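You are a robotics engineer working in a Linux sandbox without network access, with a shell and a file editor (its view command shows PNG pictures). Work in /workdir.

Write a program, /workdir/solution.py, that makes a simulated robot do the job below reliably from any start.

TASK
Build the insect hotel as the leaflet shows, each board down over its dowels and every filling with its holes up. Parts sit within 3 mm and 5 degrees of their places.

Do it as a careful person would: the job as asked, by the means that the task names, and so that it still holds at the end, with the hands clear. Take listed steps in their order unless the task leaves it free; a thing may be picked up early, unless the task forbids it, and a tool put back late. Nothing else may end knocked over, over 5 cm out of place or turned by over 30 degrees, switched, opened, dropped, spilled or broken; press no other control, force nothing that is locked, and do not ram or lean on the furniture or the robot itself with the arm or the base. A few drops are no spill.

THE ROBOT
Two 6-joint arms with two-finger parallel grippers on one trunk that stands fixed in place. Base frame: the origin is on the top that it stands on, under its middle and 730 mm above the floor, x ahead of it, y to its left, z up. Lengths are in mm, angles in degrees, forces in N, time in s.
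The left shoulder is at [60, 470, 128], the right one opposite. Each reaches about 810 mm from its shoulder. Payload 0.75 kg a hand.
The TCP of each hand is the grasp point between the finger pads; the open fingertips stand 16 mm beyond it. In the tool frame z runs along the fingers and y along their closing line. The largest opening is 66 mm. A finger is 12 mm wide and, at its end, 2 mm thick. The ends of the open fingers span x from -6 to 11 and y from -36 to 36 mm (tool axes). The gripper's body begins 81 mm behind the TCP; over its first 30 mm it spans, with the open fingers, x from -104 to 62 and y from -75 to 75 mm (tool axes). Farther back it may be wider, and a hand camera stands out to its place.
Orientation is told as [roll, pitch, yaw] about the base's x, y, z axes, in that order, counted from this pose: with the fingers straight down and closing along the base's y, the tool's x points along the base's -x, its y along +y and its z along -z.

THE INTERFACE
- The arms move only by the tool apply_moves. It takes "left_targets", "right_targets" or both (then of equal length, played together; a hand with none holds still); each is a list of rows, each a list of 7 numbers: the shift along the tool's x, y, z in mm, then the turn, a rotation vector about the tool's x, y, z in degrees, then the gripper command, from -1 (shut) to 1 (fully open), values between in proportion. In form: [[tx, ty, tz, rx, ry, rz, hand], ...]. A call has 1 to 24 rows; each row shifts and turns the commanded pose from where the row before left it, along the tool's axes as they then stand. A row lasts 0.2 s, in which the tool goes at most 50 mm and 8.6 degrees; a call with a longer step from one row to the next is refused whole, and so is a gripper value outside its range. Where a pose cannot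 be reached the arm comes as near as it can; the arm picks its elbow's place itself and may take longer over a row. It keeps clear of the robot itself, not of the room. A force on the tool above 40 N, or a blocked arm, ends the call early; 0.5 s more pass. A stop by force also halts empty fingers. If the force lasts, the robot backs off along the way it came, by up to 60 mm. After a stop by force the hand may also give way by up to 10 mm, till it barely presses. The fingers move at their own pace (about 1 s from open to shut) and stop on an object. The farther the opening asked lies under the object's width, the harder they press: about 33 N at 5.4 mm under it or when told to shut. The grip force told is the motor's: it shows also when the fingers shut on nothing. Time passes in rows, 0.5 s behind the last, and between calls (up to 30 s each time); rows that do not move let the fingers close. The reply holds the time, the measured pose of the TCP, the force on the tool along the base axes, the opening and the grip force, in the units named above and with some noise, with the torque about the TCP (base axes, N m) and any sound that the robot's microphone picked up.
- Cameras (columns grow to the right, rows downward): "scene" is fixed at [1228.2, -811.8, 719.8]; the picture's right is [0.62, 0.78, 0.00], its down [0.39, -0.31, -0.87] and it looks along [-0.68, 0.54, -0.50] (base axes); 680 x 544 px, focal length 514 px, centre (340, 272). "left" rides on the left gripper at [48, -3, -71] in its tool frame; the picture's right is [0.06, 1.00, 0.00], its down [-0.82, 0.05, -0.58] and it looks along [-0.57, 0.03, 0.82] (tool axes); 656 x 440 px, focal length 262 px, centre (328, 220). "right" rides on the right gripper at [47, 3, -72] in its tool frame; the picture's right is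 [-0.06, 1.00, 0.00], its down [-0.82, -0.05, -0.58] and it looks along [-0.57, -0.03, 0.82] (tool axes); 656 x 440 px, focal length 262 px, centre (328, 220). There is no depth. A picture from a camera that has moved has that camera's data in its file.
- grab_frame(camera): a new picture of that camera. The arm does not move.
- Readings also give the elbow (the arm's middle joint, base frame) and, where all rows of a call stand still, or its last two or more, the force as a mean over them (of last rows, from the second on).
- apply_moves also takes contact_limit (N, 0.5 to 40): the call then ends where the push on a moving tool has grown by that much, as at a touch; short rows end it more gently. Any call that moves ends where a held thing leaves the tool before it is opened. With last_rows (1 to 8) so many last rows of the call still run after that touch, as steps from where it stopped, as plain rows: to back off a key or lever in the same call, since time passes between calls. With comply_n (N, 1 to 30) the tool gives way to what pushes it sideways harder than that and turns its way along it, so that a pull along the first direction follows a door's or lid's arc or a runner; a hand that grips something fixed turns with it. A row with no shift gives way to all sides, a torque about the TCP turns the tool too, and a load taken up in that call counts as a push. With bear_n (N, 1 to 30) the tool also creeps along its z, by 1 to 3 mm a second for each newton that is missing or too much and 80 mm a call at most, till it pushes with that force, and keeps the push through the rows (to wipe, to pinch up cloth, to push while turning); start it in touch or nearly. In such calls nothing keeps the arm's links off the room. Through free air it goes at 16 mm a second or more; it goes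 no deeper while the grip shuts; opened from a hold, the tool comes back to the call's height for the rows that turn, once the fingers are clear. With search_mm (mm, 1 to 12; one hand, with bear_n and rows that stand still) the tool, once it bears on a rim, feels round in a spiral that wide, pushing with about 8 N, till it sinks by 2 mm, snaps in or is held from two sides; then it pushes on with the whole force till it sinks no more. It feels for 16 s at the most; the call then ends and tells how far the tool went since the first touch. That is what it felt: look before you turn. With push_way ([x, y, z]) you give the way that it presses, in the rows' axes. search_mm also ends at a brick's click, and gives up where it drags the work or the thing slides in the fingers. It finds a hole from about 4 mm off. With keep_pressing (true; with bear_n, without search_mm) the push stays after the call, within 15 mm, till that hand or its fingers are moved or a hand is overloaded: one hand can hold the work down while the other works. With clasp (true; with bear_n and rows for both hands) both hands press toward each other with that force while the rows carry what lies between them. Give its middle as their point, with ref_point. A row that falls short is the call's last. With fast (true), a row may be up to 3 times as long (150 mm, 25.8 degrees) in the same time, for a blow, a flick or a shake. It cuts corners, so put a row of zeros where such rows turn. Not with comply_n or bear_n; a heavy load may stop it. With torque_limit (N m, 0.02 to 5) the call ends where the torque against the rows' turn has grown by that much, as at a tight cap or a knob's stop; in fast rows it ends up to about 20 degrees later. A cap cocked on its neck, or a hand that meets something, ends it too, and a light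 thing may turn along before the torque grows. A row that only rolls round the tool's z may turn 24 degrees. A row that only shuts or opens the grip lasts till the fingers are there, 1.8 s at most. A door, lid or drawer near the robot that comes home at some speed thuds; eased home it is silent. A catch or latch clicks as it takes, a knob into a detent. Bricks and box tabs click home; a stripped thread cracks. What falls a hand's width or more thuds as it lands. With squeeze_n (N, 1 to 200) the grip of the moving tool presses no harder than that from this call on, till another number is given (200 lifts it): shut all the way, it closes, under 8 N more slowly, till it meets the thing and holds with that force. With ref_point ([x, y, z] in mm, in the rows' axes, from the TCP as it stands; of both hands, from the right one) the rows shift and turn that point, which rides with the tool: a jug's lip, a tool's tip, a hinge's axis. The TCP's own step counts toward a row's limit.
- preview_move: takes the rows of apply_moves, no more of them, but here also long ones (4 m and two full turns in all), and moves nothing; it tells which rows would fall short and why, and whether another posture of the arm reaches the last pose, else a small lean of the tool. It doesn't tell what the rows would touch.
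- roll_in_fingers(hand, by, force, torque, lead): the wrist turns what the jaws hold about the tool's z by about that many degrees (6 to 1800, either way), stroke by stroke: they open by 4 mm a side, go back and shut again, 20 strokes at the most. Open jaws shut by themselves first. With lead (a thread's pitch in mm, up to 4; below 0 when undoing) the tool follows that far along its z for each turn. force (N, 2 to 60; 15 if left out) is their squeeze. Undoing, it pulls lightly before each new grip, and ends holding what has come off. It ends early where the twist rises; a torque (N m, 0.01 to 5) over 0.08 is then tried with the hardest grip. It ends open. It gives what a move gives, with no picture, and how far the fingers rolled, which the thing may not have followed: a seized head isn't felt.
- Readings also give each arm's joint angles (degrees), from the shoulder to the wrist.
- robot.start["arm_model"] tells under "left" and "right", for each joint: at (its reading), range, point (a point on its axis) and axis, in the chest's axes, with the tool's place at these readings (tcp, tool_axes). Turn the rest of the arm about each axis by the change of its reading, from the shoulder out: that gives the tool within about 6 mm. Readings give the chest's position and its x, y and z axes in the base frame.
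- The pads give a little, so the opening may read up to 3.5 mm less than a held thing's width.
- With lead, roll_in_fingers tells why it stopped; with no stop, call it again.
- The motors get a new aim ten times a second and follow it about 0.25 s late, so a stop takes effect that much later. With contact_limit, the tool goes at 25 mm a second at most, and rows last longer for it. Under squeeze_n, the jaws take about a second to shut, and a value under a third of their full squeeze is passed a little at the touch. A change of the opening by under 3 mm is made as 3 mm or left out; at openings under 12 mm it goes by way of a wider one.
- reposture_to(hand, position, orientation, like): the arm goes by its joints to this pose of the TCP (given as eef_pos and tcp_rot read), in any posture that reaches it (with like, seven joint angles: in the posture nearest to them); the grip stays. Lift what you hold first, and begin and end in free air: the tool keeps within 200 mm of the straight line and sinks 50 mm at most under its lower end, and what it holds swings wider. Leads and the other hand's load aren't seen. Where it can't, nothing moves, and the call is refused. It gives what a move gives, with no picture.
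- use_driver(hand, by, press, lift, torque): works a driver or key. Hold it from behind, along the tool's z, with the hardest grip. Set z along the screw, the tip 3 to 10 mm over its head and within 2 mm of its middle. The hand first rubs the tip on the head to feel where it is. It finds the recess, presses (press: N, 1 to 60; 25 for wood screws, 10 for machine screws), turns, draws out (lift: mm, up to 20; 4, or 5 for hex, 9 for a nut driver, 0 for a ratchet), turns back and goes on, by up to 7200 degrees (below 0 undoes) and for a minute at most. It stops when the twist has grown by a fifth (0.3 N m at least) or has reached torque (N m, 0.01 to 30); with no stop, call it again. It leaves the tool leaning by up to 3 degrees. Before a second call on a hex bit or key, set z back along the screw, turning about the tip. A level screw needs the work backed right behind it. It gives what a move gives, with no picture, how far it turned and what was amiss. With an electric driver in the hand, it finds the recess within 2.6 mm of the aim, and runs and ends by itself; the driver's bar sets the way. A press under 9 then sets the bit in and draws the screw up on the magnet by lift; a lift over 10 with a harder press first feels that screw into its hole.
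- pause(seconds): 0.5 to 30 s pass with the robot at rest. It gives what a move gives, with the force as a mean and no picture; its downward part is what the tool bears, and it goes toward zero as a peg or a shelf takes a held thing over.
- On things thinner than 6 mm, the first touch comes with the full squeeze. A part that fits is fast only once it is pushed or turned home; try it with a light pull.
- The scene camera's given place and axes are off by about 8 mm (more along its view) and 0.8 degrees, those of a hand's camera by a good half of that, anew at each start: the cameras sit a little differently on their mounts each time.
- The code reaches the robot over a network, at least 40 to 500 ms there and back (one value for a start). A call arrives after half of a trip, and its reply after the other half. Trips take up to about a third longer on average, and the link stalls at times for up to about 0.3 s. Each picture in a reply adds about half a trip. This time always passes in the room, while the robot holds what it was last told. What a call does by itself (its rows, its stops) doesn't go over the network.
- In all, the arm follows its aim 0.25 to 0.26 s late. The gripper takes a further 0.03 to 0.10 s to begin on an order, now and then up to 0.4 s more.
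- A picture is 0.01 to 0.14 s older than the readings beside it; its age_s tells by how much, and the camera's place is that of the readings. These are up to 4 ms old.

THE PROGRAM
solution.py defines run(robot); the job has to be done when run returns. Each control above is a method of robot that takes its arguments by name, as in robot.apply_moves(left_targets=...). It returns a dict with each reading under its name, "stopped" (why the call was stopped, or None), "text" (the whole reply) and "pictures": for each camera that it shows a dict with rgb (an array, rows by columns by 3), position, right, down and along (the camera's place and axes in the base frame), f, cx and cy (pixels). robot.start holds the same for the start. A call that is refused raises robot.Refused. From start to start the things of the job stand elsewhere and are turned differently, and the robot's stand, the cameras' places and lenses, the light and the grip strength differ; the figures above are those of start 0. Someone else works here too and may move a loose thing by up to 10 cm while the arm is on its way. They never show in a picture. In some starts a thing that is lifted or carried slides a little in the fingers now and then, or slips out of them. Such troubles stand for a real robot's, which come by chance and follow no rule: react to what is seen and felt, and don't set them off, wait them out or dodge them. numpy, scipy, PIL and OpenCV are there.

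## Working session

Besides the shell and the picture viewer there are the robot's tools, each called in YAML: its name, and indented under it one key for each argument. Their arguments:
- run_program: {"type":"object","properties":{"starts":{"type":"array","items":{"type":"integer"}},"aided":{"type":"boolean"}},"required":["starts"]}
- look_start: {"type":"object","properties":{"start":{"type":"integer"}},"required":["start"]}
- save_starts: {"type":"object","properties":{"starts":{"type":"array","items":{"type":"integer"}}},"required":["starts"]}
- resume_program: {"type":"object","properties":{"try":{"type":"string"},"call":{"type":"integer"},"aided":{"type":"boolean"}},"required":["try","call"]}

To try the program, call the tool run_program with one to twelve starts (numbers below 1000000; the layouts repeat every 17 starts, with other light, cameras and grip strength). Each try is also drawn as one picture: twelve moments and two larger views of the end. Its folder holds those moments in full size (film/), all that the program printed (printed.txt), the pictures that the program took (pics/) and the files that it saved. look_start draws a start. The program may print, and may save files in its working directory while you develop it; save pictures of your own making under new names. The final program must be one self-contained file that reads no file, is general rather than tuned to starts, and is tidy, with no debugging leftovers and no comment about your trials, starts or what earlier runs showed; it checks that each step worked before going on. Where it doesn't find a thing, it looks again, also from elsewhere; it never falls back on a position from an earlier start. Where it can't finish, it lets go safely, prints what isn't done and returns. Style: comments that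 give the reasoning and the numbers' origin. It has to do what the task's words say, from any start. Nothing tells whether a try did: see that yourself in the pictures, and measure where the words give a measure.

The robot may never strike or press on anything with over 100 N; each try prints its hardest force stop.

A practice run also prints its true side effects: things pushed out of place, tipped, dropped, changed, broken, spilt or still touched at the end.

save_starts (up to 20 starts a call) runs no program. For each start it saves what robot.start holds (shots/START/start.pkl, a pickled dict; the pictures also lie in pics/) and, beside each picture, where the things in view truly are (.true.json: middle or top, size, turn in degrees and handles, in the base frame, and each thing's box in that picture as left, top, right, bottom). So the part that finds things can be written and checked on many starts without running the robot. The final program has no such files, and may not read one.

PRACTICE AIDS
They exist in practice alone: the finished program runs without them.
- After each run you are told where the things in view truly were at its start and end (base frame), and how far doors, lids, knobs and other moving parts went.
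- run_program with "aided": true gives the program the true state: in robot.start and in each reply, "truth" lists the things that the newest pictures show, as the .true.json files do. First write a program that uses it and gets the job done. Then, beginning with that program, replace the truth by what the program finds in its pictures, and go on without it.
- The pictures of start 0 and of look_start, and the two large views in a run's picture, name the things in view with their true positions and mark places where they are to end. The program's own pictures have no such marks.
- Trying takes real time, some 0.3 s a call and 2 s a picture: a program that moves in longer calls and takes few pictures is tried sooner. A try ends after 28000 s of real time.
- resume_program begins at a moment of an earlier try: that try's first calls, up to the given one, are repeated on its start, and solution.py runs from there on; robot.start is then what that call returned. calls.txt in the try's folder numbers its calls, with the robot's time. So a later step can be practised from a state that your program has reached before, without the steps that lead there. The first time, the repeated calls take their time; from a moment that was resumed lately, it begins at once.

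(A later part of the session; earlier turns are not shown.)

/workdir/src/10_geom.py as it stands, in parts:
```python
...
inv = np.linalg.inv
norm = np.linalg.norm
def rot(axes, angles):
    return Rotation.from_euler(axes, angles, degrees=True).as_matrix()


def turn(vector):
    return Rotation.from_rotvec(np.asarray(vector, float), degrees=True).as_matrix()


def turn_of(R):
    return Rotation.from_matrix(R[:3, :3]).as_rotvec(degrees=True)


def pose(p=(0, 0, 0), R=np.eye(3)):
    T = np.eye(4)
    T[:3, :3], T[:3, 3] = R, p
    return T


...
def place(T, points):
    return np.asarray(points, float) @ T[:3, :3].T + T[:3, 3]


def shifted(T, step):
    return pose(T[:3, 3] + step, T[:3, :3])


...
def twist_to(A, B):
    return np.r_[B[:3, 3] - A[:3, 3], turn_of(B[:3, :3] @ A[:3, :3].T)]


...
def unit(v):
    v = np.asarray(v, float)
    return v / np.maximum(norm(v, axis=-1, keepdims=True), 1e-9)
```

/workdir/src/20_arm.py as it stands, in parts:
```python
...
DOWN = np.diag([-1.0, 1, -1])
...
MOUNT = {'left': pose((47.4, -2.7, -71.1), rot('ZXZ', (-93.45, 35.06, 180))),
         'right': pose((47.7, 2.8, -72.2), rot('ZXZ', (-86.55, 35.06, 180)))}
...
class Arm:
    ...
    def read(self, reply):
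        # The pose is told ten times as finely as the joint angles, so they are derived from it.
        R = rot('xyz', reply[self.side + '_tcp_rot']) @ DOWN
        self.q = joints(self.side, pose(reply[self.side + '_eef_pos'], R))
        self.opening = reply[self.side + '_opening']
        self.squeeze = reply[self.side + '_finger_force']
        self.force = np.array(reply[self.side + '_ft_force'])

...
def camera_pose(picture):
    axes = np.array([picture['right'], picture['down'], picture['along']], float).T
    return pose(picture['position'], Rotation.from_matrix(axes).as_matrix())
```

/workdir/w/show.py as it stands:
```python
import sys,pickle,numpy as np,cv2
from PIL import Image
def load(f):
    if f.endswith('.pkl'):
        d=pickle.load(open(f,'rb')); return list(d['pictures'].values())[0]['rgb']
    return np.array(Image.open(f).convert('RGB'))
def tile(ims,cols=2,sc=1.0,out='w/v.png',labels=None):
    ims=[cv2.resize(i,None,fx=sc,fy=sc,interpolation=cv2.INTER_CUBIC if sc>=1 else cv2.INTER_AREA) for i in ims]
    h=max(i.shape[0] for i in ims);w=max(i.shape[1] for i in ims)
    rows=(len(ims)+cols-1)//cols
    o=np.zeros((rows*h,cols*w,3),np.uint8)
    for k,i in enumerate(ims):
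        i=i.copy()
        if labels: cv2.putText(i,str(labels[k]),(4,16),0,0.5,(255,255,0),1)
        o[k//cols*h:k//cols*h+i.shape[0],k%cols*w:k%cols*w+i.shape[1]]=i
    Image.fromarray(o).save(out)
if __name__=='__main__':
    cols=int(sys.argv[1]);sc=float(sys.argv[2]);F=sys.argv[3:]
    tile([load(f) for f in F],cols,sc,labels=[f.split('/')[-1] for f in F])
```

View /workdir/w/v.png

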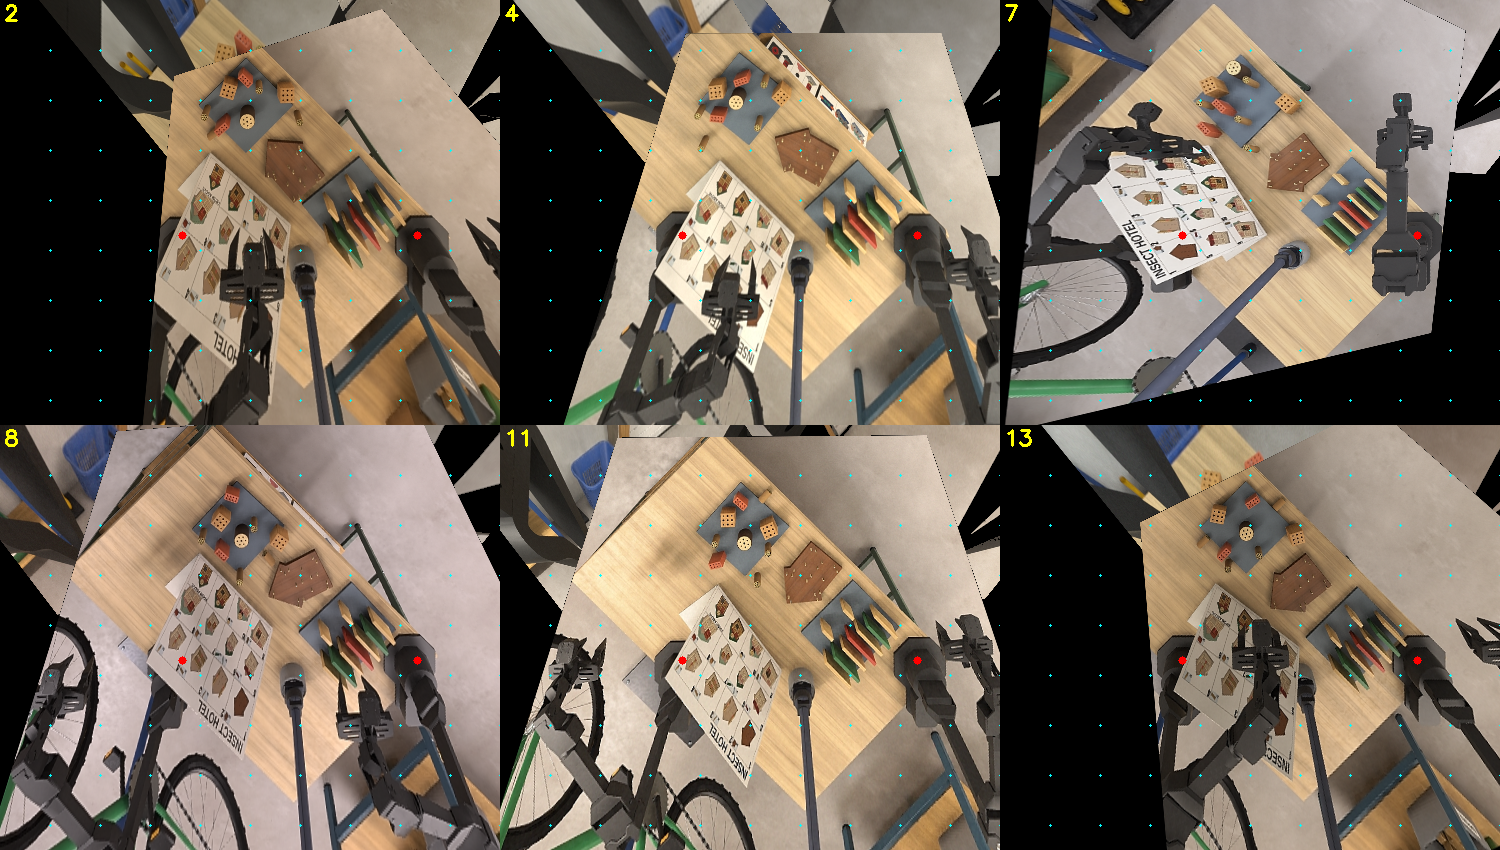

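```bash
cd /workdir
cat > w/f1.py <<'E'
import sys,pickle; sys.path.insert(0,'w')
exec(open('src/10_geom.py').read());exec(open('src/20_arm.py').read())
import show
np.set_printoptions(suppress=True,precision=2,linewidth=170)
ims=[]
for n in [0,1,2,3,4,6,7,8,9,10,11,12,13,14,15,16]:
    st=pickle.load(open(f'shots/{n}/start.pkl','rb'))
    for sd in('left','right'):
        p=st['pictures'][sd]
        T=pose(st[sd+'_eef_pos'],rot('xyz',st[sd+'_tcp_rot'])@DOWN)
        m=inv(T)@camera_pose(p)
        if n<5: print(n,sd,p['f'],p['cx'],p['cy'],twist_to(MOUNT[sd],m),st[sd+'_opening'])
        if n in(0,3,7):ims.append(np.clip(p['rgb'][120:440].astype(float)**.6*12,0,255).astype('u1'))
show.tile(ims,2,1.0)
E
python3 w/f1.py
```

```text
0 left 261.7 328.0 220.0 [-0.43 -0.99  0.02  0.03 -0.11  0.01] 66.0
0 right 261.7 328.0 220.0 [-0.2   0.54 -0.19  0.   -0.08  0.04] 66.0
1 left 261.7 328.0 220.0 [ 0.01 -0.91  0.06  0.07  0.05 -0.03] 66.1
1 right 261.7 328.0 220.0 [-0.61  0.23  0.24 -0.    0.06 -0.06] 66.1
2 left 261.7 328.0 220.0 [ 0.5   0.72  0.01 -0.06 -0.04  0.01] 66.1
2 right 261.7 328.0 220.0 [ 0.15 -0.52  0.1  -0.08 -0.07 -0.08] 66.1
3 left 261.7 328.0 220.0 [ 0.02  1.19 -0.01 -0.03 -0.11  0.05] 66.1
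3 right 261.7 328.0 220.0 [ 0.4  -0.45  0.21 -0.06 -0.09 -0.05] 66.1
4 left 261.7 328.0 220.0 [-0.7   0.72  0.3  -0.01 -0.01  0.11] 65.9
4 right 261.7 328.0 220.0 [ 0.55  0.38 -0.1   0.03  0.03  0.07] 65.9
```

View /workdir/w/v.png

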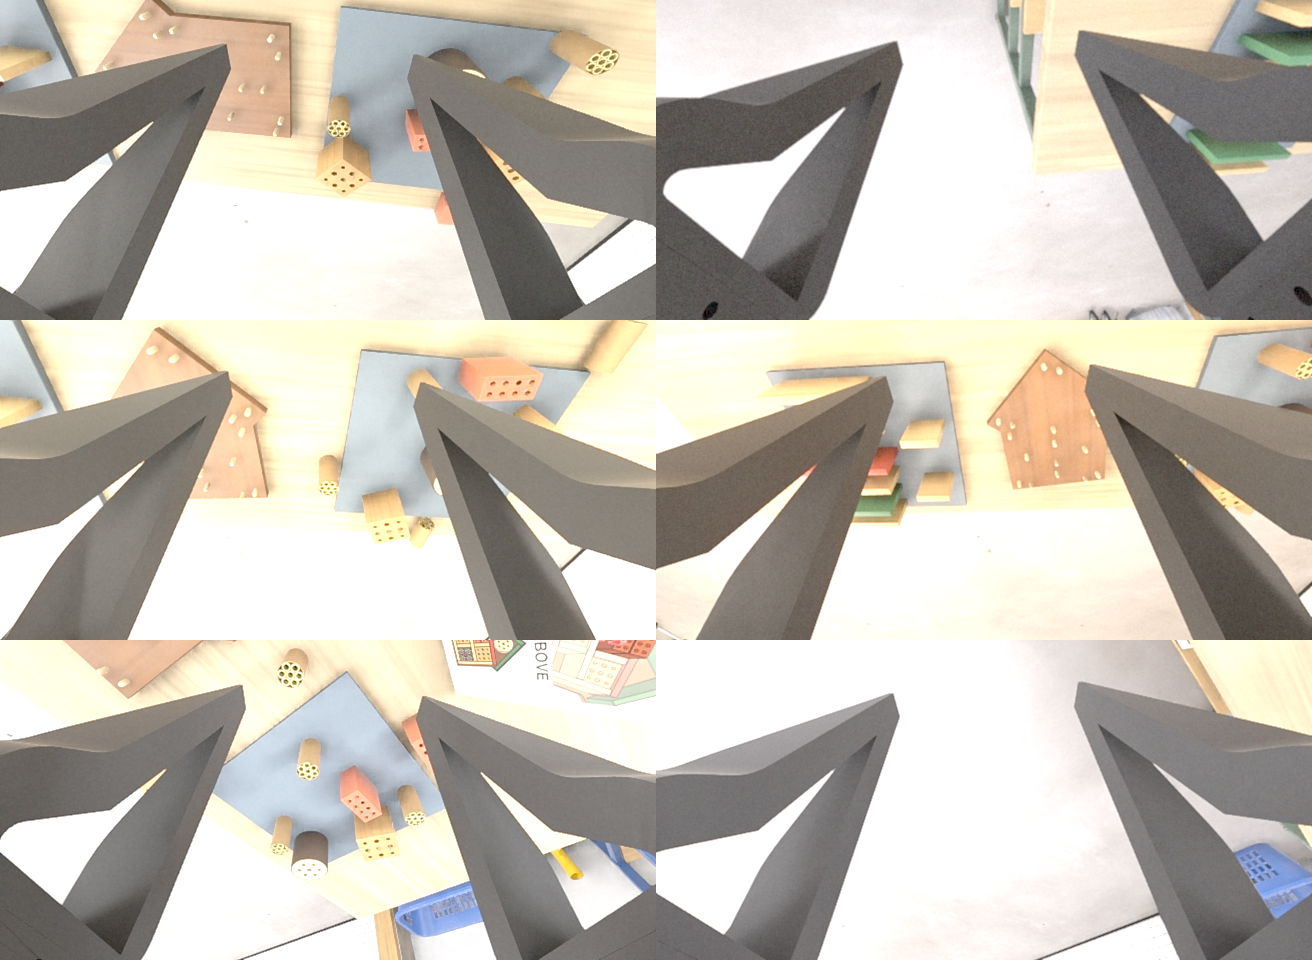

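```bash
cd /workdir; cat > src/30_vision.py <<'E'


# ---------------------------------------------------------------------------------------------
# Seeing: models of the things are fitted to the edges in the hand cameras' pictures
# ---------------------------------------------------------------------------------------------

def tint(rgb):
    """Two colour ratios and a lightly weighted brightness, as logarithms: shade moves only the last."""
    log = np.log(np.asarray(rgb, np.float32) + 6)
    return np.stack([log[..., 0] - log[..., 1], log[..., 1] - log[..., 2], 0.3 * log[..., 1]], -1)


# Typical colours of upward faces; each camera's cast is taken off by way of the bench top.
PAINT = {name: tint(rgb) for name, rgb in {
    'bench': (190, 163, 118), 'mat': (95, 108, 118), 'card': (205, 200, 190), 'back': (128, 82, 60),
    'pine': (220, 190, 135), 'red': (185, 70, 55), 'green': (70, 115, 70), 'block': (200, 145, 80),
    'brick': (190, 90, 65), 'sleeve': (140, 100, 55), 'cane': (170, 150, 90), 'bark': (60, 45, 35),
    'grain': (225, 200, 145), 'hole': (55, 40, 25), 'finger': (45, 44, 44)}.items()}


def strokes(a, b, step):
    """Evenly spaced points of a segment, each with the segment's direction."""
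    a, b = np.array(a, float), np.array(b, float)
    n = max(1, round(norm(b - a) / step))
    return [(a + (b - a) * (i + 0.5) / n, unit(b - a)) for i in range(n)]


class Solid:
    """A convex body: its bounding planes, their colours and points along its edges."""

    def __init__(self, points, paint, top=None, step=4.0):
        hull = ConvexHull(points)
        self.points = hull.points[hull.vertices]
        self.centre = self.points.mean(0)
        self.radius = norm(self.points - self.centre, axis=1).max()
        self.planes = hull.equations[np.unique(hull.equations.round(4), axis=0, return_index=True)[1]]
        self.tints = np.where(abs(self.planes[:, 2:3]) > 0.99, PAINT[top or paint], PAINT[paint])
        edges = []
        for f, corners in enumerate(hull.simplices):
            for k, g in enumerate(hull.neighbors[f]):
                n1, n2 = hull.equations[[f, g], :3]
                if g > f and n1 @ n2 < 0.9999:
                    edges += [(*s, n1, n2) for s in strokes(*hull.points[np.delete(corners, k)], step)]
        self.edges = np.array(edges)


def prism(outline, z0, z1, paint, **options):
    return Solid([(x, y, z) for x, y in outline for z in (z0, z1)], paint, **options)


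def rectangle(length, width):
    return np.array([(1, 1), (-1, 1), (-1, -1), (1, -1)]) * [length / 2, width / 2]


def circle(radius, n, centre=(0, 0)):
    a = np.arange(n) * 2 * np.pi / n
    return radius * np.c_[np.cos(a), np.sin(a)] + centre


class Shape:
    """Solids, and drawn edges such as the rims of holes: (point, direction, normal, change of tint)."""

    def __init__(self, solids, drawn=()):
        self.solids = solids
        self.drawn = np.array(drawn).reshape(-1, 4, 3)
        self.edges = np.concatenate([s.edges for s in solids] + [np.zeros((0, 4, 3))])


class Thing:
    def __init__(self, shape, T, kind=None):
        self.shape, self.T, self.kind = shape, T, kind


def sample(image, uv):
    grid = uv.astype(np.float32).reshape(len(uv), -1, 2)
    found = cv2.remap(image, grid, None, cv2.INTER_LINEAR, borderMode=cv2.BORDER_REPLICATE)
    return found.reshape(uv.shape[:-1] + image.shape[2:])


class View:
    """A picture with the true place of its camera and the part of it that the fingers hide."""

    def __init__(self, picture, T, balance=0.0):
        self.rgb = np.asarray(picture['rgb'], np.float32)
        self.f, self.c = picture['f'], np.array([picture['cx'], picture['cy']]) - 0.5
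        self.T, self.balance = T, balance
        self.hidden = np.zeros(self.rgb.shape[:2], np.uint8)

    def hide(self, points):
        uv = np.clip(self.project(points)[0], -5000, 5000)
        outline = cv2.convexHull(uv.round().astype(np.int32))
        cv2.fillConvexPoly(self.hidden, outline, 1)
        cv2.polylines(self.hidden, [outline], True, 1, 9)

    def project(self, points):
        q = place(inv(self.T), points)
        return self.c + self.f * q[..., :2] / np.maximum(q[..., 2:], 1.0), q[..., 2]

    def shows(self, uv, depth):
        h, w = self.hidden.shape
        inside = (depth > 12) & (uv > 3).all(-1) & (uv < [w - 4, h - 4]).all(-1)
        at = np.where(inside[..., None], uv, 0).round().astype(int)
        return inside & (self.hidden[at[..., 1], at[..., 0]] == 0)

    def cast(self, things, uv):
        """Depth and tint that the model predicts at these pixels."""
        rays = np.c_[(uv - self.c) / self.f, np.ones(len(uv))] @ self.T[:3, :3].T
        depth = self.T[2, 3] / np.maximum(-rays[:, 2], 1e-3)
        colour = np.tile(PAINT['bench'], (len(uv), 1))
        for thing in things:
            eye, local = place(inv(thing.T), self.T[:3, 3]), rays @ thing.T[:3, :3]
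            ways = unit(local)
            for solid in thing.shape.solids:
                to = solid.centre - eye
                near = np.flatnonzero(to @ to - (ways @ to)**2 < solid.radius**2)
                slope = local[near] @ solid.planes[:, :3].T
                t = -(solid.planes[:, :3] @ eye + solid.planes[:, 3]) / np.where(abs(slope) < 1e-9, 1e-9, slope)
                enter = np.where(slope < 0, t, -1e9)
                face, enter = enter.argmax(1), enter.max(1)
                hit = (enter < np.where(slope < 0, 1e9, t).min(1)) & (enter > 0) & (enter < depth[near])
                depth[near[hit]] = enter[hit]
                # The light comes from above: a wall is about a third darker than a top.
                shade = 0.12 * (solid.planes[face[hit], :3] @ thing.T[2, :3] - 1)
                colour[near[hit]] = solid.tints[face[hit]] + np.outer(shade, Z)
        return depth, colour

    def marks(self, thing, others):
        """The thing's edge points that should show: model point, pixel, normal, change of tint."""
        edges, drawn = thing.shape.edges, thing.shape.drawn
        eye = place(inv(thing.T), self.T[:3, 3])
        front1, front2 = (((eye - edges[:, 0]) * edges[:, k]).sum(1) > 0 for k in (2, 3))
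        sharp = (edges[:, 2] * edges[:, 3]).sum(1) < 0.6
        edges = edges[(front1 != front2) | (front1 & front2 & sharp)]
        drawn = drawn[(unit(eye - drawn[:, 0]) * drawn[:, 2]).sum(1) > 0.3]
        both = np.concatenate([edges, drawn])
        uv, depth = self.project(place(thing.T, both[:, 0]))
        keep = np.flatnonzero(self.shows(uv, depth))
        both, uv, depth = both[keep], uv[keep], depth[keep]
        along = unit(self.project(place(thing.T, both[:, 0] + 0.1 * both[:, 1]))[0] - uv)
        across = along[:, ::-1] * [1, -1]
        far, colour = self.cast([thing, *others], np.concatenate([uv, uv + 1.5 * across, uv - 1.5 * across]))
        colour = colour.reshape(3, -1, 3)
        change = np.where((keep < len(edges))[:, None], colour[1] - colour[2], both[:, 3])
        good = (far[:len(uv)] > depth - 0.7) & (norm(change, axis=1) > 0.04)
        return both[good, 0], uv[good], across[good], change[good]

    def seek(self, uv, across, change, radius):
        """For each mark, how far across it the best edge with the expected change of tint lies."""
        t = np.arange(-radius - 2, radius + 2.01, 0.5)
        line = uv[:, None] + t[None, :, None] * across[:, None]
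        along = (across[:, ::-1] * [1, -1])[:, None]
        profile = sum(sample(self.rgb, line + k * along) for k in (-1, 0, 1)) / 3
        tints = tint(profile)
        step = tints[:, 8:] - tints[:, :-8]
        slope = norm(profile[:, 5:-3] - profile[:, 3:-5], axis=2)
        t = t[4:-4]
        agree = np.clip((unit(step) * unit(change)[:, None]).sum(2), 0, 1)**2
        size = np.minimum(norm(step, axis=2) / norm(change, axis=1)[:, None], 1)
        peak = np.zeros(slope.shape, bool)
        peak[:, 1:-1] = (slope[:, 1:-1] >= slope[:, 2:]) & (slope[:, 1:-1] >= slope[:, :-2])
        score = peak * np.sqrt(slope) * agree * size * np.exp(-0.5 * (t / radius)**2)
        i, j = np.arange(len(uv)), np.clip(score.argmax(1), 1, len(t) - 2)
        before, top, after = slope[i, j - 1], slope[i, j], slope[i, j + 1]
        return t[j] + 0.25 * (after - before) / np.maximum(2 * top - before - after, 1e-3), score[i, j] > 0.8


def nudged(T, twist):
    """T moved by a twist in its own axes."""
    return T @ pose(twist[:3], turn(twist[3:]))


def offset(A, B):
    """The twist in A's axes that takes A to B."""
    move = inv(A) @ B
    return np.r_[move[:3, 3], turn_of(move)]


class Fit:
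    """Fits a thing's pose to its edges in some views.

    spread says how far the pose may be off, along and about its own axes. The result is the pose T,
    its information matrix, the number of marks that should show and the share of them that do.
    """

    def __init__(self, thing, views, others, spread, radii=(8, 4, 2.5, 2), prior=None):
        others = [o for o in others if o is not thing]
        prior = thing.T if prior is None else prior
        trial, pull = Thing(thing.shape, thing.T), np.diag(1 / np.square(spread))
        self.T, self.info, self.count, self.share = thing.T, np.zeros((6, 6)), 0, 0.0
        for radius in radii:
            found, self.count = [], 0
            for view in views:
                points, uv, across, change = view.marks(trial, others)
                if len(points):
                    t, ok = view.seek(uv, across, change, radius)
                    found.append((view, points[ok], (uv + t[:, None] * across)[ok], across[ok]))
                    self.count += len(points)
            if not found:
                return
            for scale in np.array([0.5, 0.25, 0.25]) * radius:
                miss, slopes = (np.concatenate(part) for part in zip(*(self.misses(trial.T, *f) for f in found)))
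                # Neighbouring marks share their errors, so each counts as good to 0.6 px only.
                weights = 1 / (1 + (miss / scale)**2) / max(0.6, scale)**2
                self.info = slopes.T @ (weights[:, None] * slopes)
                push = slopes.T @ (weights * miss) + pull @ offset(trial.T, prior)
                trial.T = nudged(trial.T, np.linalg.solve(self.info + pull, push))
        self.T, self.share = trial.T, (abs(miss) < 1.0).sum() / self.count

    @staticmethod
    def misses(T, view, points, uv, across):
        seen, depth = view.project(place(T, points))
        pulled = np.c_[across * view.f, -(across * (seen - view.c)).sum(1)] / depth[:, None]
        pulled = pulled @ view.T[:3, :3].T @ T[:3, :3]
        return ((uv - seen) * across).sum(1), np.c_[pulled, np.radians(np.cross(points, pulled))]
E
cat > w/f2.py <<'E'
import sys,pickle; sys.path.insert(0,'w')
for f in('10_geom','20_arm','30_vision'): exec(open(f'src/{f}.py').read())
import show
from scipy.optimize import least_squares
np.set_printoptions(suppress=True,precision=2,linewidth=170)
E0=np.array([[(8.2,2,16.4),(17,16,-23)],[(-1.4,0,16.9),(8.2,0,16.4)],[(-17,3.4,-34),(-1.4,0,16.9)]])
def fingers(E,gap):
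    dr=[]
    for s in(1,-1):
        for k,(a,b) in enumerate(E):
            a,b=[(np.array(p)+gap/2*Y)*[1,s,1] for p in(a,b)]
            for p,d in strokes(a,b,1.5 if k==1 else 2.5): dr.append((p,d,unit(np.array([48,0,-71])-p),-s*np.array([-.1,-.2,-.35])))
    return Shape([],dr)
V=[]
for n in [0,1,2,3,4,6,7,8,9,10,11,12,13,14,15,16]:
    st=pickle.load(open(f'shots/{n}/start.pkl','rb'))
    for sd in('left','right'): V.append((n,sd,View(st['pictures'][sd],pose((0,0,500))@MOUNT[sd])))
def coarse(v,sh):
    T0=pose((0,0,500));P,uv,ac,ch=v.marks(Thing(sh,T0),[])
    l=cv2.GaussianBlur(tint(v.rgb)[...,2],(0,0),2.5);g=np.dstack([cv2.Sobel(l,5,1,0),cv2.Sobel(l,5,0,1)])
    G=np.stack(np.meshgrid(np.arange(-7,7.1,.7),np.arange(-7,7.1,.7),np.arange(-14,14.1,2)),-1).reshape(-1,3)@v.T[:3,:3].T
    u=v.project(place(T0,P)[None]+G[:,None])[0]
    sc=np.clip((sample(g,u)*ac).sum(2)*np.sign(ch[:,2]),-.15,.15).mean(1)
    return shifted(T0,G[sc.argmax()]),sc.max()
sh=fingers(E0,66);Ts=[]
for n,sd,v in V:
    T,sc=coarse(v,sh);f=Fit(Thing(sh,T),[v],[],[5,5,5,.5,.5,.5],(6,4,2.5),prior=pose((0,0,500)));Ts.append(f.T)
    print(n,sd[0],round(sc,2),offset(pose((0,0,500)),f.T),f.count,round(f.share,2))
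pickle.dump(Ts,open('w/fing.pk','wb'))
ims=[]
for (n,sd,v),T in list(zip(V,Ts))[:6]:
    im=np.clip(v.rgb**.6*12,0,255).astype('u1');P,uv,ac,ch=v.marks(Thing(sh,T),[])
    for u,a,c in zip(uv,ac,ch): cv2.circle(im,tuple(u.round().astype(int)),1,(255,0,0),-1);cv2.circle(im,tuple((u+5*a*np.sign(c[2])).round().astype(int)),1,(0,0,255),-1)
    ims.append(im[120:])
show.tile(ims,2,1.0)
E
python3 w/f2.py
```

```text
0 l 0.12 [ 0.69 -2.62 -1.79  0.17 -0.18  0.03] 88 0.65
0 r 0.15 [ 3.95  1.61  2.16  0.03 -0.08 -0.02] 88 0.99
1 l 0.14 [ 0.57  1.69 -2.56  0.33 -0.33  0.04] 88 0.72
1 r 0.15 [ 2.04 -3.14 -8.68 -0.44 -0.31  0.01] 88 0.9
2 l 0.15 [-1.85 -0.94  3.66 -0.03 -0.47  0.24] 88 0.95
2 r 0.15 [-2.64  0.8  10.25 -0.29  0.04  0.24] 88 0.99
3 l 0.13 [-0.22 -1.16 -5.52 -0.1  -0.46  0.18] 88 0.7
3 r 0.14 [  3.9    1.29 -10.05  -0.24   0.12  -0.05] 88 0.74
4 l 0.15 [-4.88  5.56  1.06 -0.14 -0.29 -0.16] 88 0.91
4 r 0.15 [ 5.26 -0.89 -2.17 -0.08 -0.11 -0.01] 88 0.98
6 l 0.14 [-3.99 -1.73  0.36 -0.41 -0.66  0.16] 88 0.77
6 r 0.15 [ 1.53 -3.69 -4.31 -0.1  -0.25  0.03] 88 0.98
7 l 0.15 [-0.89  1.57  1.26 -0.5  -0.32  0.09] 88 0.98
7 r 0.15 [ 1.16  0.51 -1.54 -0.3  -0.14 -0.28] 88 0.99
8 l 0.15 [-0.66 -0.73  3.84  0.21 -0.26  0.18] 88 0.98
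8 r 0.15 [-4.27 -1.42  1.79  0.21 -0.37  0.3 ] 88 0.98
9 l 0.15 [-1.86 -3.63 -2.22  0.71 -1.02  0.76] 88 0.95
9 r 0.15 [  7.63   4.31 -11.03  -0.15   0.35  -0.56] 88 0.81
10 l 0.14 [-1.91 -2.09  0.9   0.18  0.03  0.07] 88 0.81
10 r 0.15 [-4.91 -1.01 -0.96  0.07 -0.65 -0.36] 88 0.98
11 l 0.15 [-0.4  -5.44  8.04  0.46 -0.42  0.14] 88 0.97
11 r 0.15 [ 3.18  2.08 -1.14 -0.35 -0.15 -0.33] 88 0.91
12 l 0.15 [-1.22 -1.68  1.56  0.71 -0.09  0.29] 88 0.99
12 r 0.15 [ 1.57 -3.56  4.6   0.42 -0.07  0.13] 88 1.0
13 l 0.15 [ 0.37  2.85 -1.8  -0.25 -0.66  0.09] 88 0.95
13 r 0.15 [-4.11 -1.51  4.27 -0.36 -0.49  0.27] 88 0.98
14 l 0.14 [-0.96 -1.2   3.66 -0.3  -0.37  0.2 ] 88 0.64
14 r 0.14 [ 4.94 -2.39 -2.6  -0.02  0.33  0.22] 88 0.9
15 l 0.15 [ 2.11 -2.27  1.79 -0.31 -0.05 -0.26] 88 0.56
15 r 0.15 [ 1.15 -0.72 -3.78  0.38 -0.18 -0.66] 88 1.0
16 l 0.15 [ 5.31  3.83 -3.77 -0.09 -0.05 -0.76] 88 0.98
16 r 0.15 [ 0.73 -3.91 -3.02 -0.14 -0.28  0.25] 88 0.98
```

View /workdir/w/v.png

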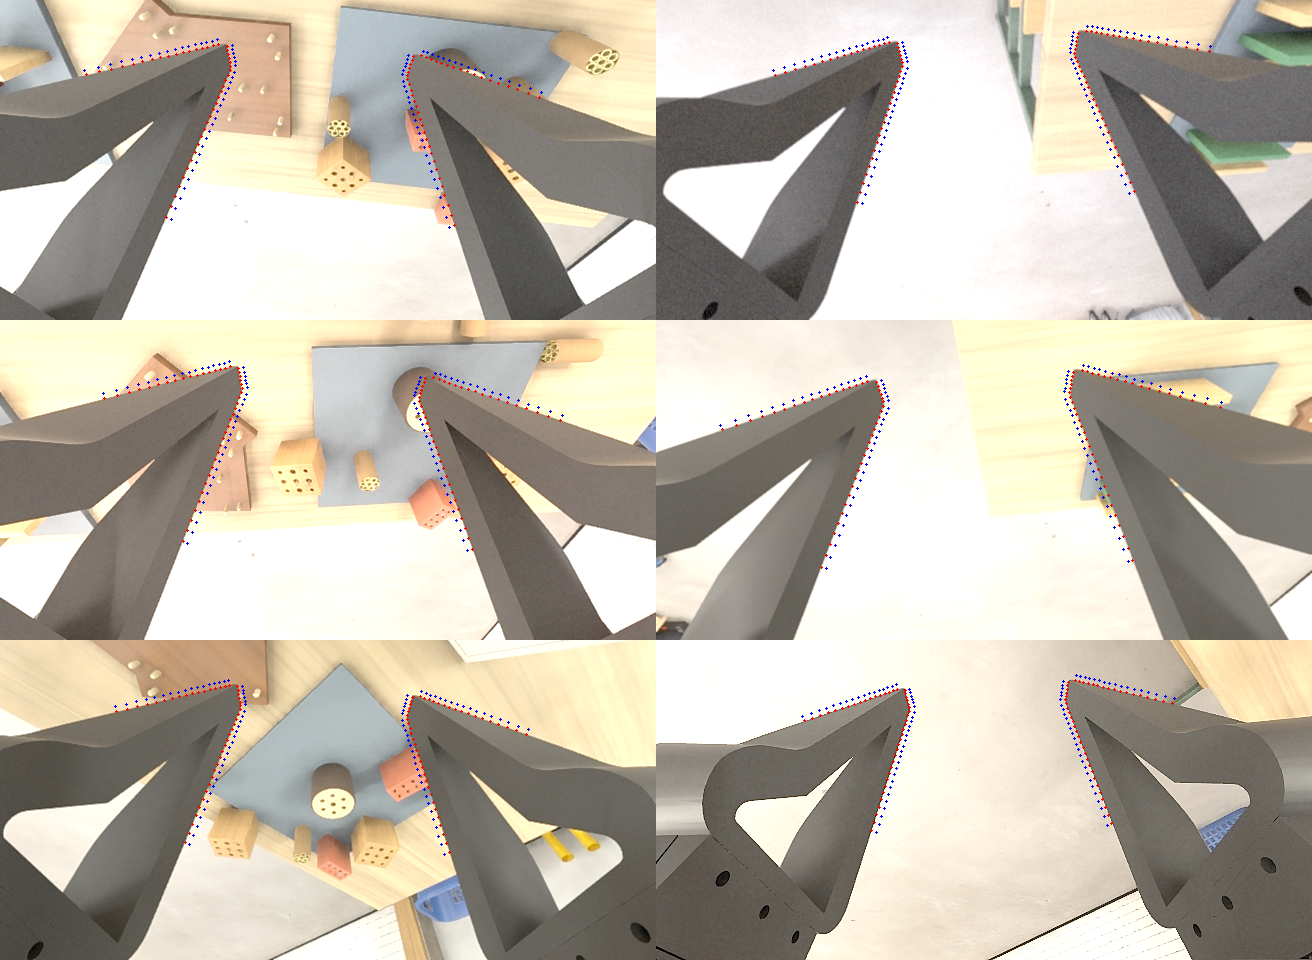

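```bash
cd /workdir; cat > w/f3.py <<'E'
exec(open('w/f2.py').read().split('sh=fingers(E0,66)')[0])
Ts=pickle.load(open('w/fing.pk','rb'));B=pose((0,0,500))
E=E0.copy()
for it in range(3):
    sh=fingers(E,66);obs=[]
    for (n,sd,v),T in zip(V,Ts):
        P,uv,ac,ch=v.marks(Thing(sh,T),[]);t,ok=v.seek(uv,ac,ch,3)
        # segment id
        s=np.sign(P[:,1]);Q=P*np.c_[s*0+1,s,s*0+1]-33*Y
        d=np.array([norm(np.cross(Q-a,unit(b-a)),axis=1) for a,b in E]);k=d.argmin(0)
        lam=np.array([(q-E[j,0])@(E[j,1]-E[j,0])/norm(E[j,1]-E[j,0])**2 for q,j in zip(Q,k)])
        obs.append([x[ok] for x in(s,k,lam,uv+t[:,None]*ac,ac)])
    def res(x):
        EE=E0+x[:18].reshape(3,2,3);r=[x[:18]/np.array([1,.5,1,3,3,1, 1,.05,.3,1,.05,.3, 3,3,1,1,.05,.3])]
        for i,((n,sd,v),(s,k,lam,uv,ac)) in enumerate(zip(V,obs)):
            tw=x[18+6*i:24+6*i];P=(EE[k,0]+lam[:,None]*(EE[k,1]-EE[k,0])+33*Y)*np.c_[s*0+1,s,s*0+1]
            m=((v.project(place(nudged(B,tw),P))[0]-uv)*ac).sum(1)/.5
            r+=[m/np.sqrt(1+m*m/4),tw/[4,3,5,.4,.4,.4]]
        return np.concatenate(r)
    x=least_squares(res,np.r_[(E-E0).ravel(),np.concatenate([offset(B,T) for T in Ts])],max_nfev=8).x
    E=E0+x[:18].reshape(3,2,3);W=x[18:].reshape(-1,6);Ts=[nudged(B,w) for w in W]
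    print(E.reshape(3,6),W.mean(0),W.std(0),np.median(abs(res(x)))*.5)
print((W[:,:3]@MOUNT['left'][:3,:3]).std(0),W[0])
E
python3 w/f3.py
```

```text
[[  8.35   2.19  16.73  16.91  17.72 -22.95]
 [ -1.52   0.01  16.7    8.22   0.    16.56]
 [-18.08   4.28 -34.02  -1.31  -0.02  16.85]] [ 0.02 -0.62 -0.53 -0.02 -0.    0.02] [3.15 2.58 4.64 0.34 0.25 0.31] 0.06146203252704113
[[  8.33   2.18  16.72  16.86  17.79 -22.95]
 [ -1.43   0.01  16.69   8.24   0.    16.56]
 [-18.01   4.23 -33.95  -1.34  -0.02  16.85]] [ 0.05 -0.62 -0.54 -0.03 -0.    0.02] [3.15 2.58 4.62 0.34 0.25 0.31] 0.06082674199970705
[[  8.33   2.19  16.73  16.85  17.83 -22.92]
 [ -1.43   0.01  16.68   8.22   0.    16.56]
 [-18.04   4.25 -33.96  -1.33  -0.01  16.86]] [ 0.04 -0.62 -0.54 -0.02 -0.    0.02] [3.15 2.58 4.63 0.34 0.25 0.31] 0.06031144663019383
[2.62 2.52 4.98] [ 0.35 -2.64 -1.73  0.23 -0.01  0.04]
```

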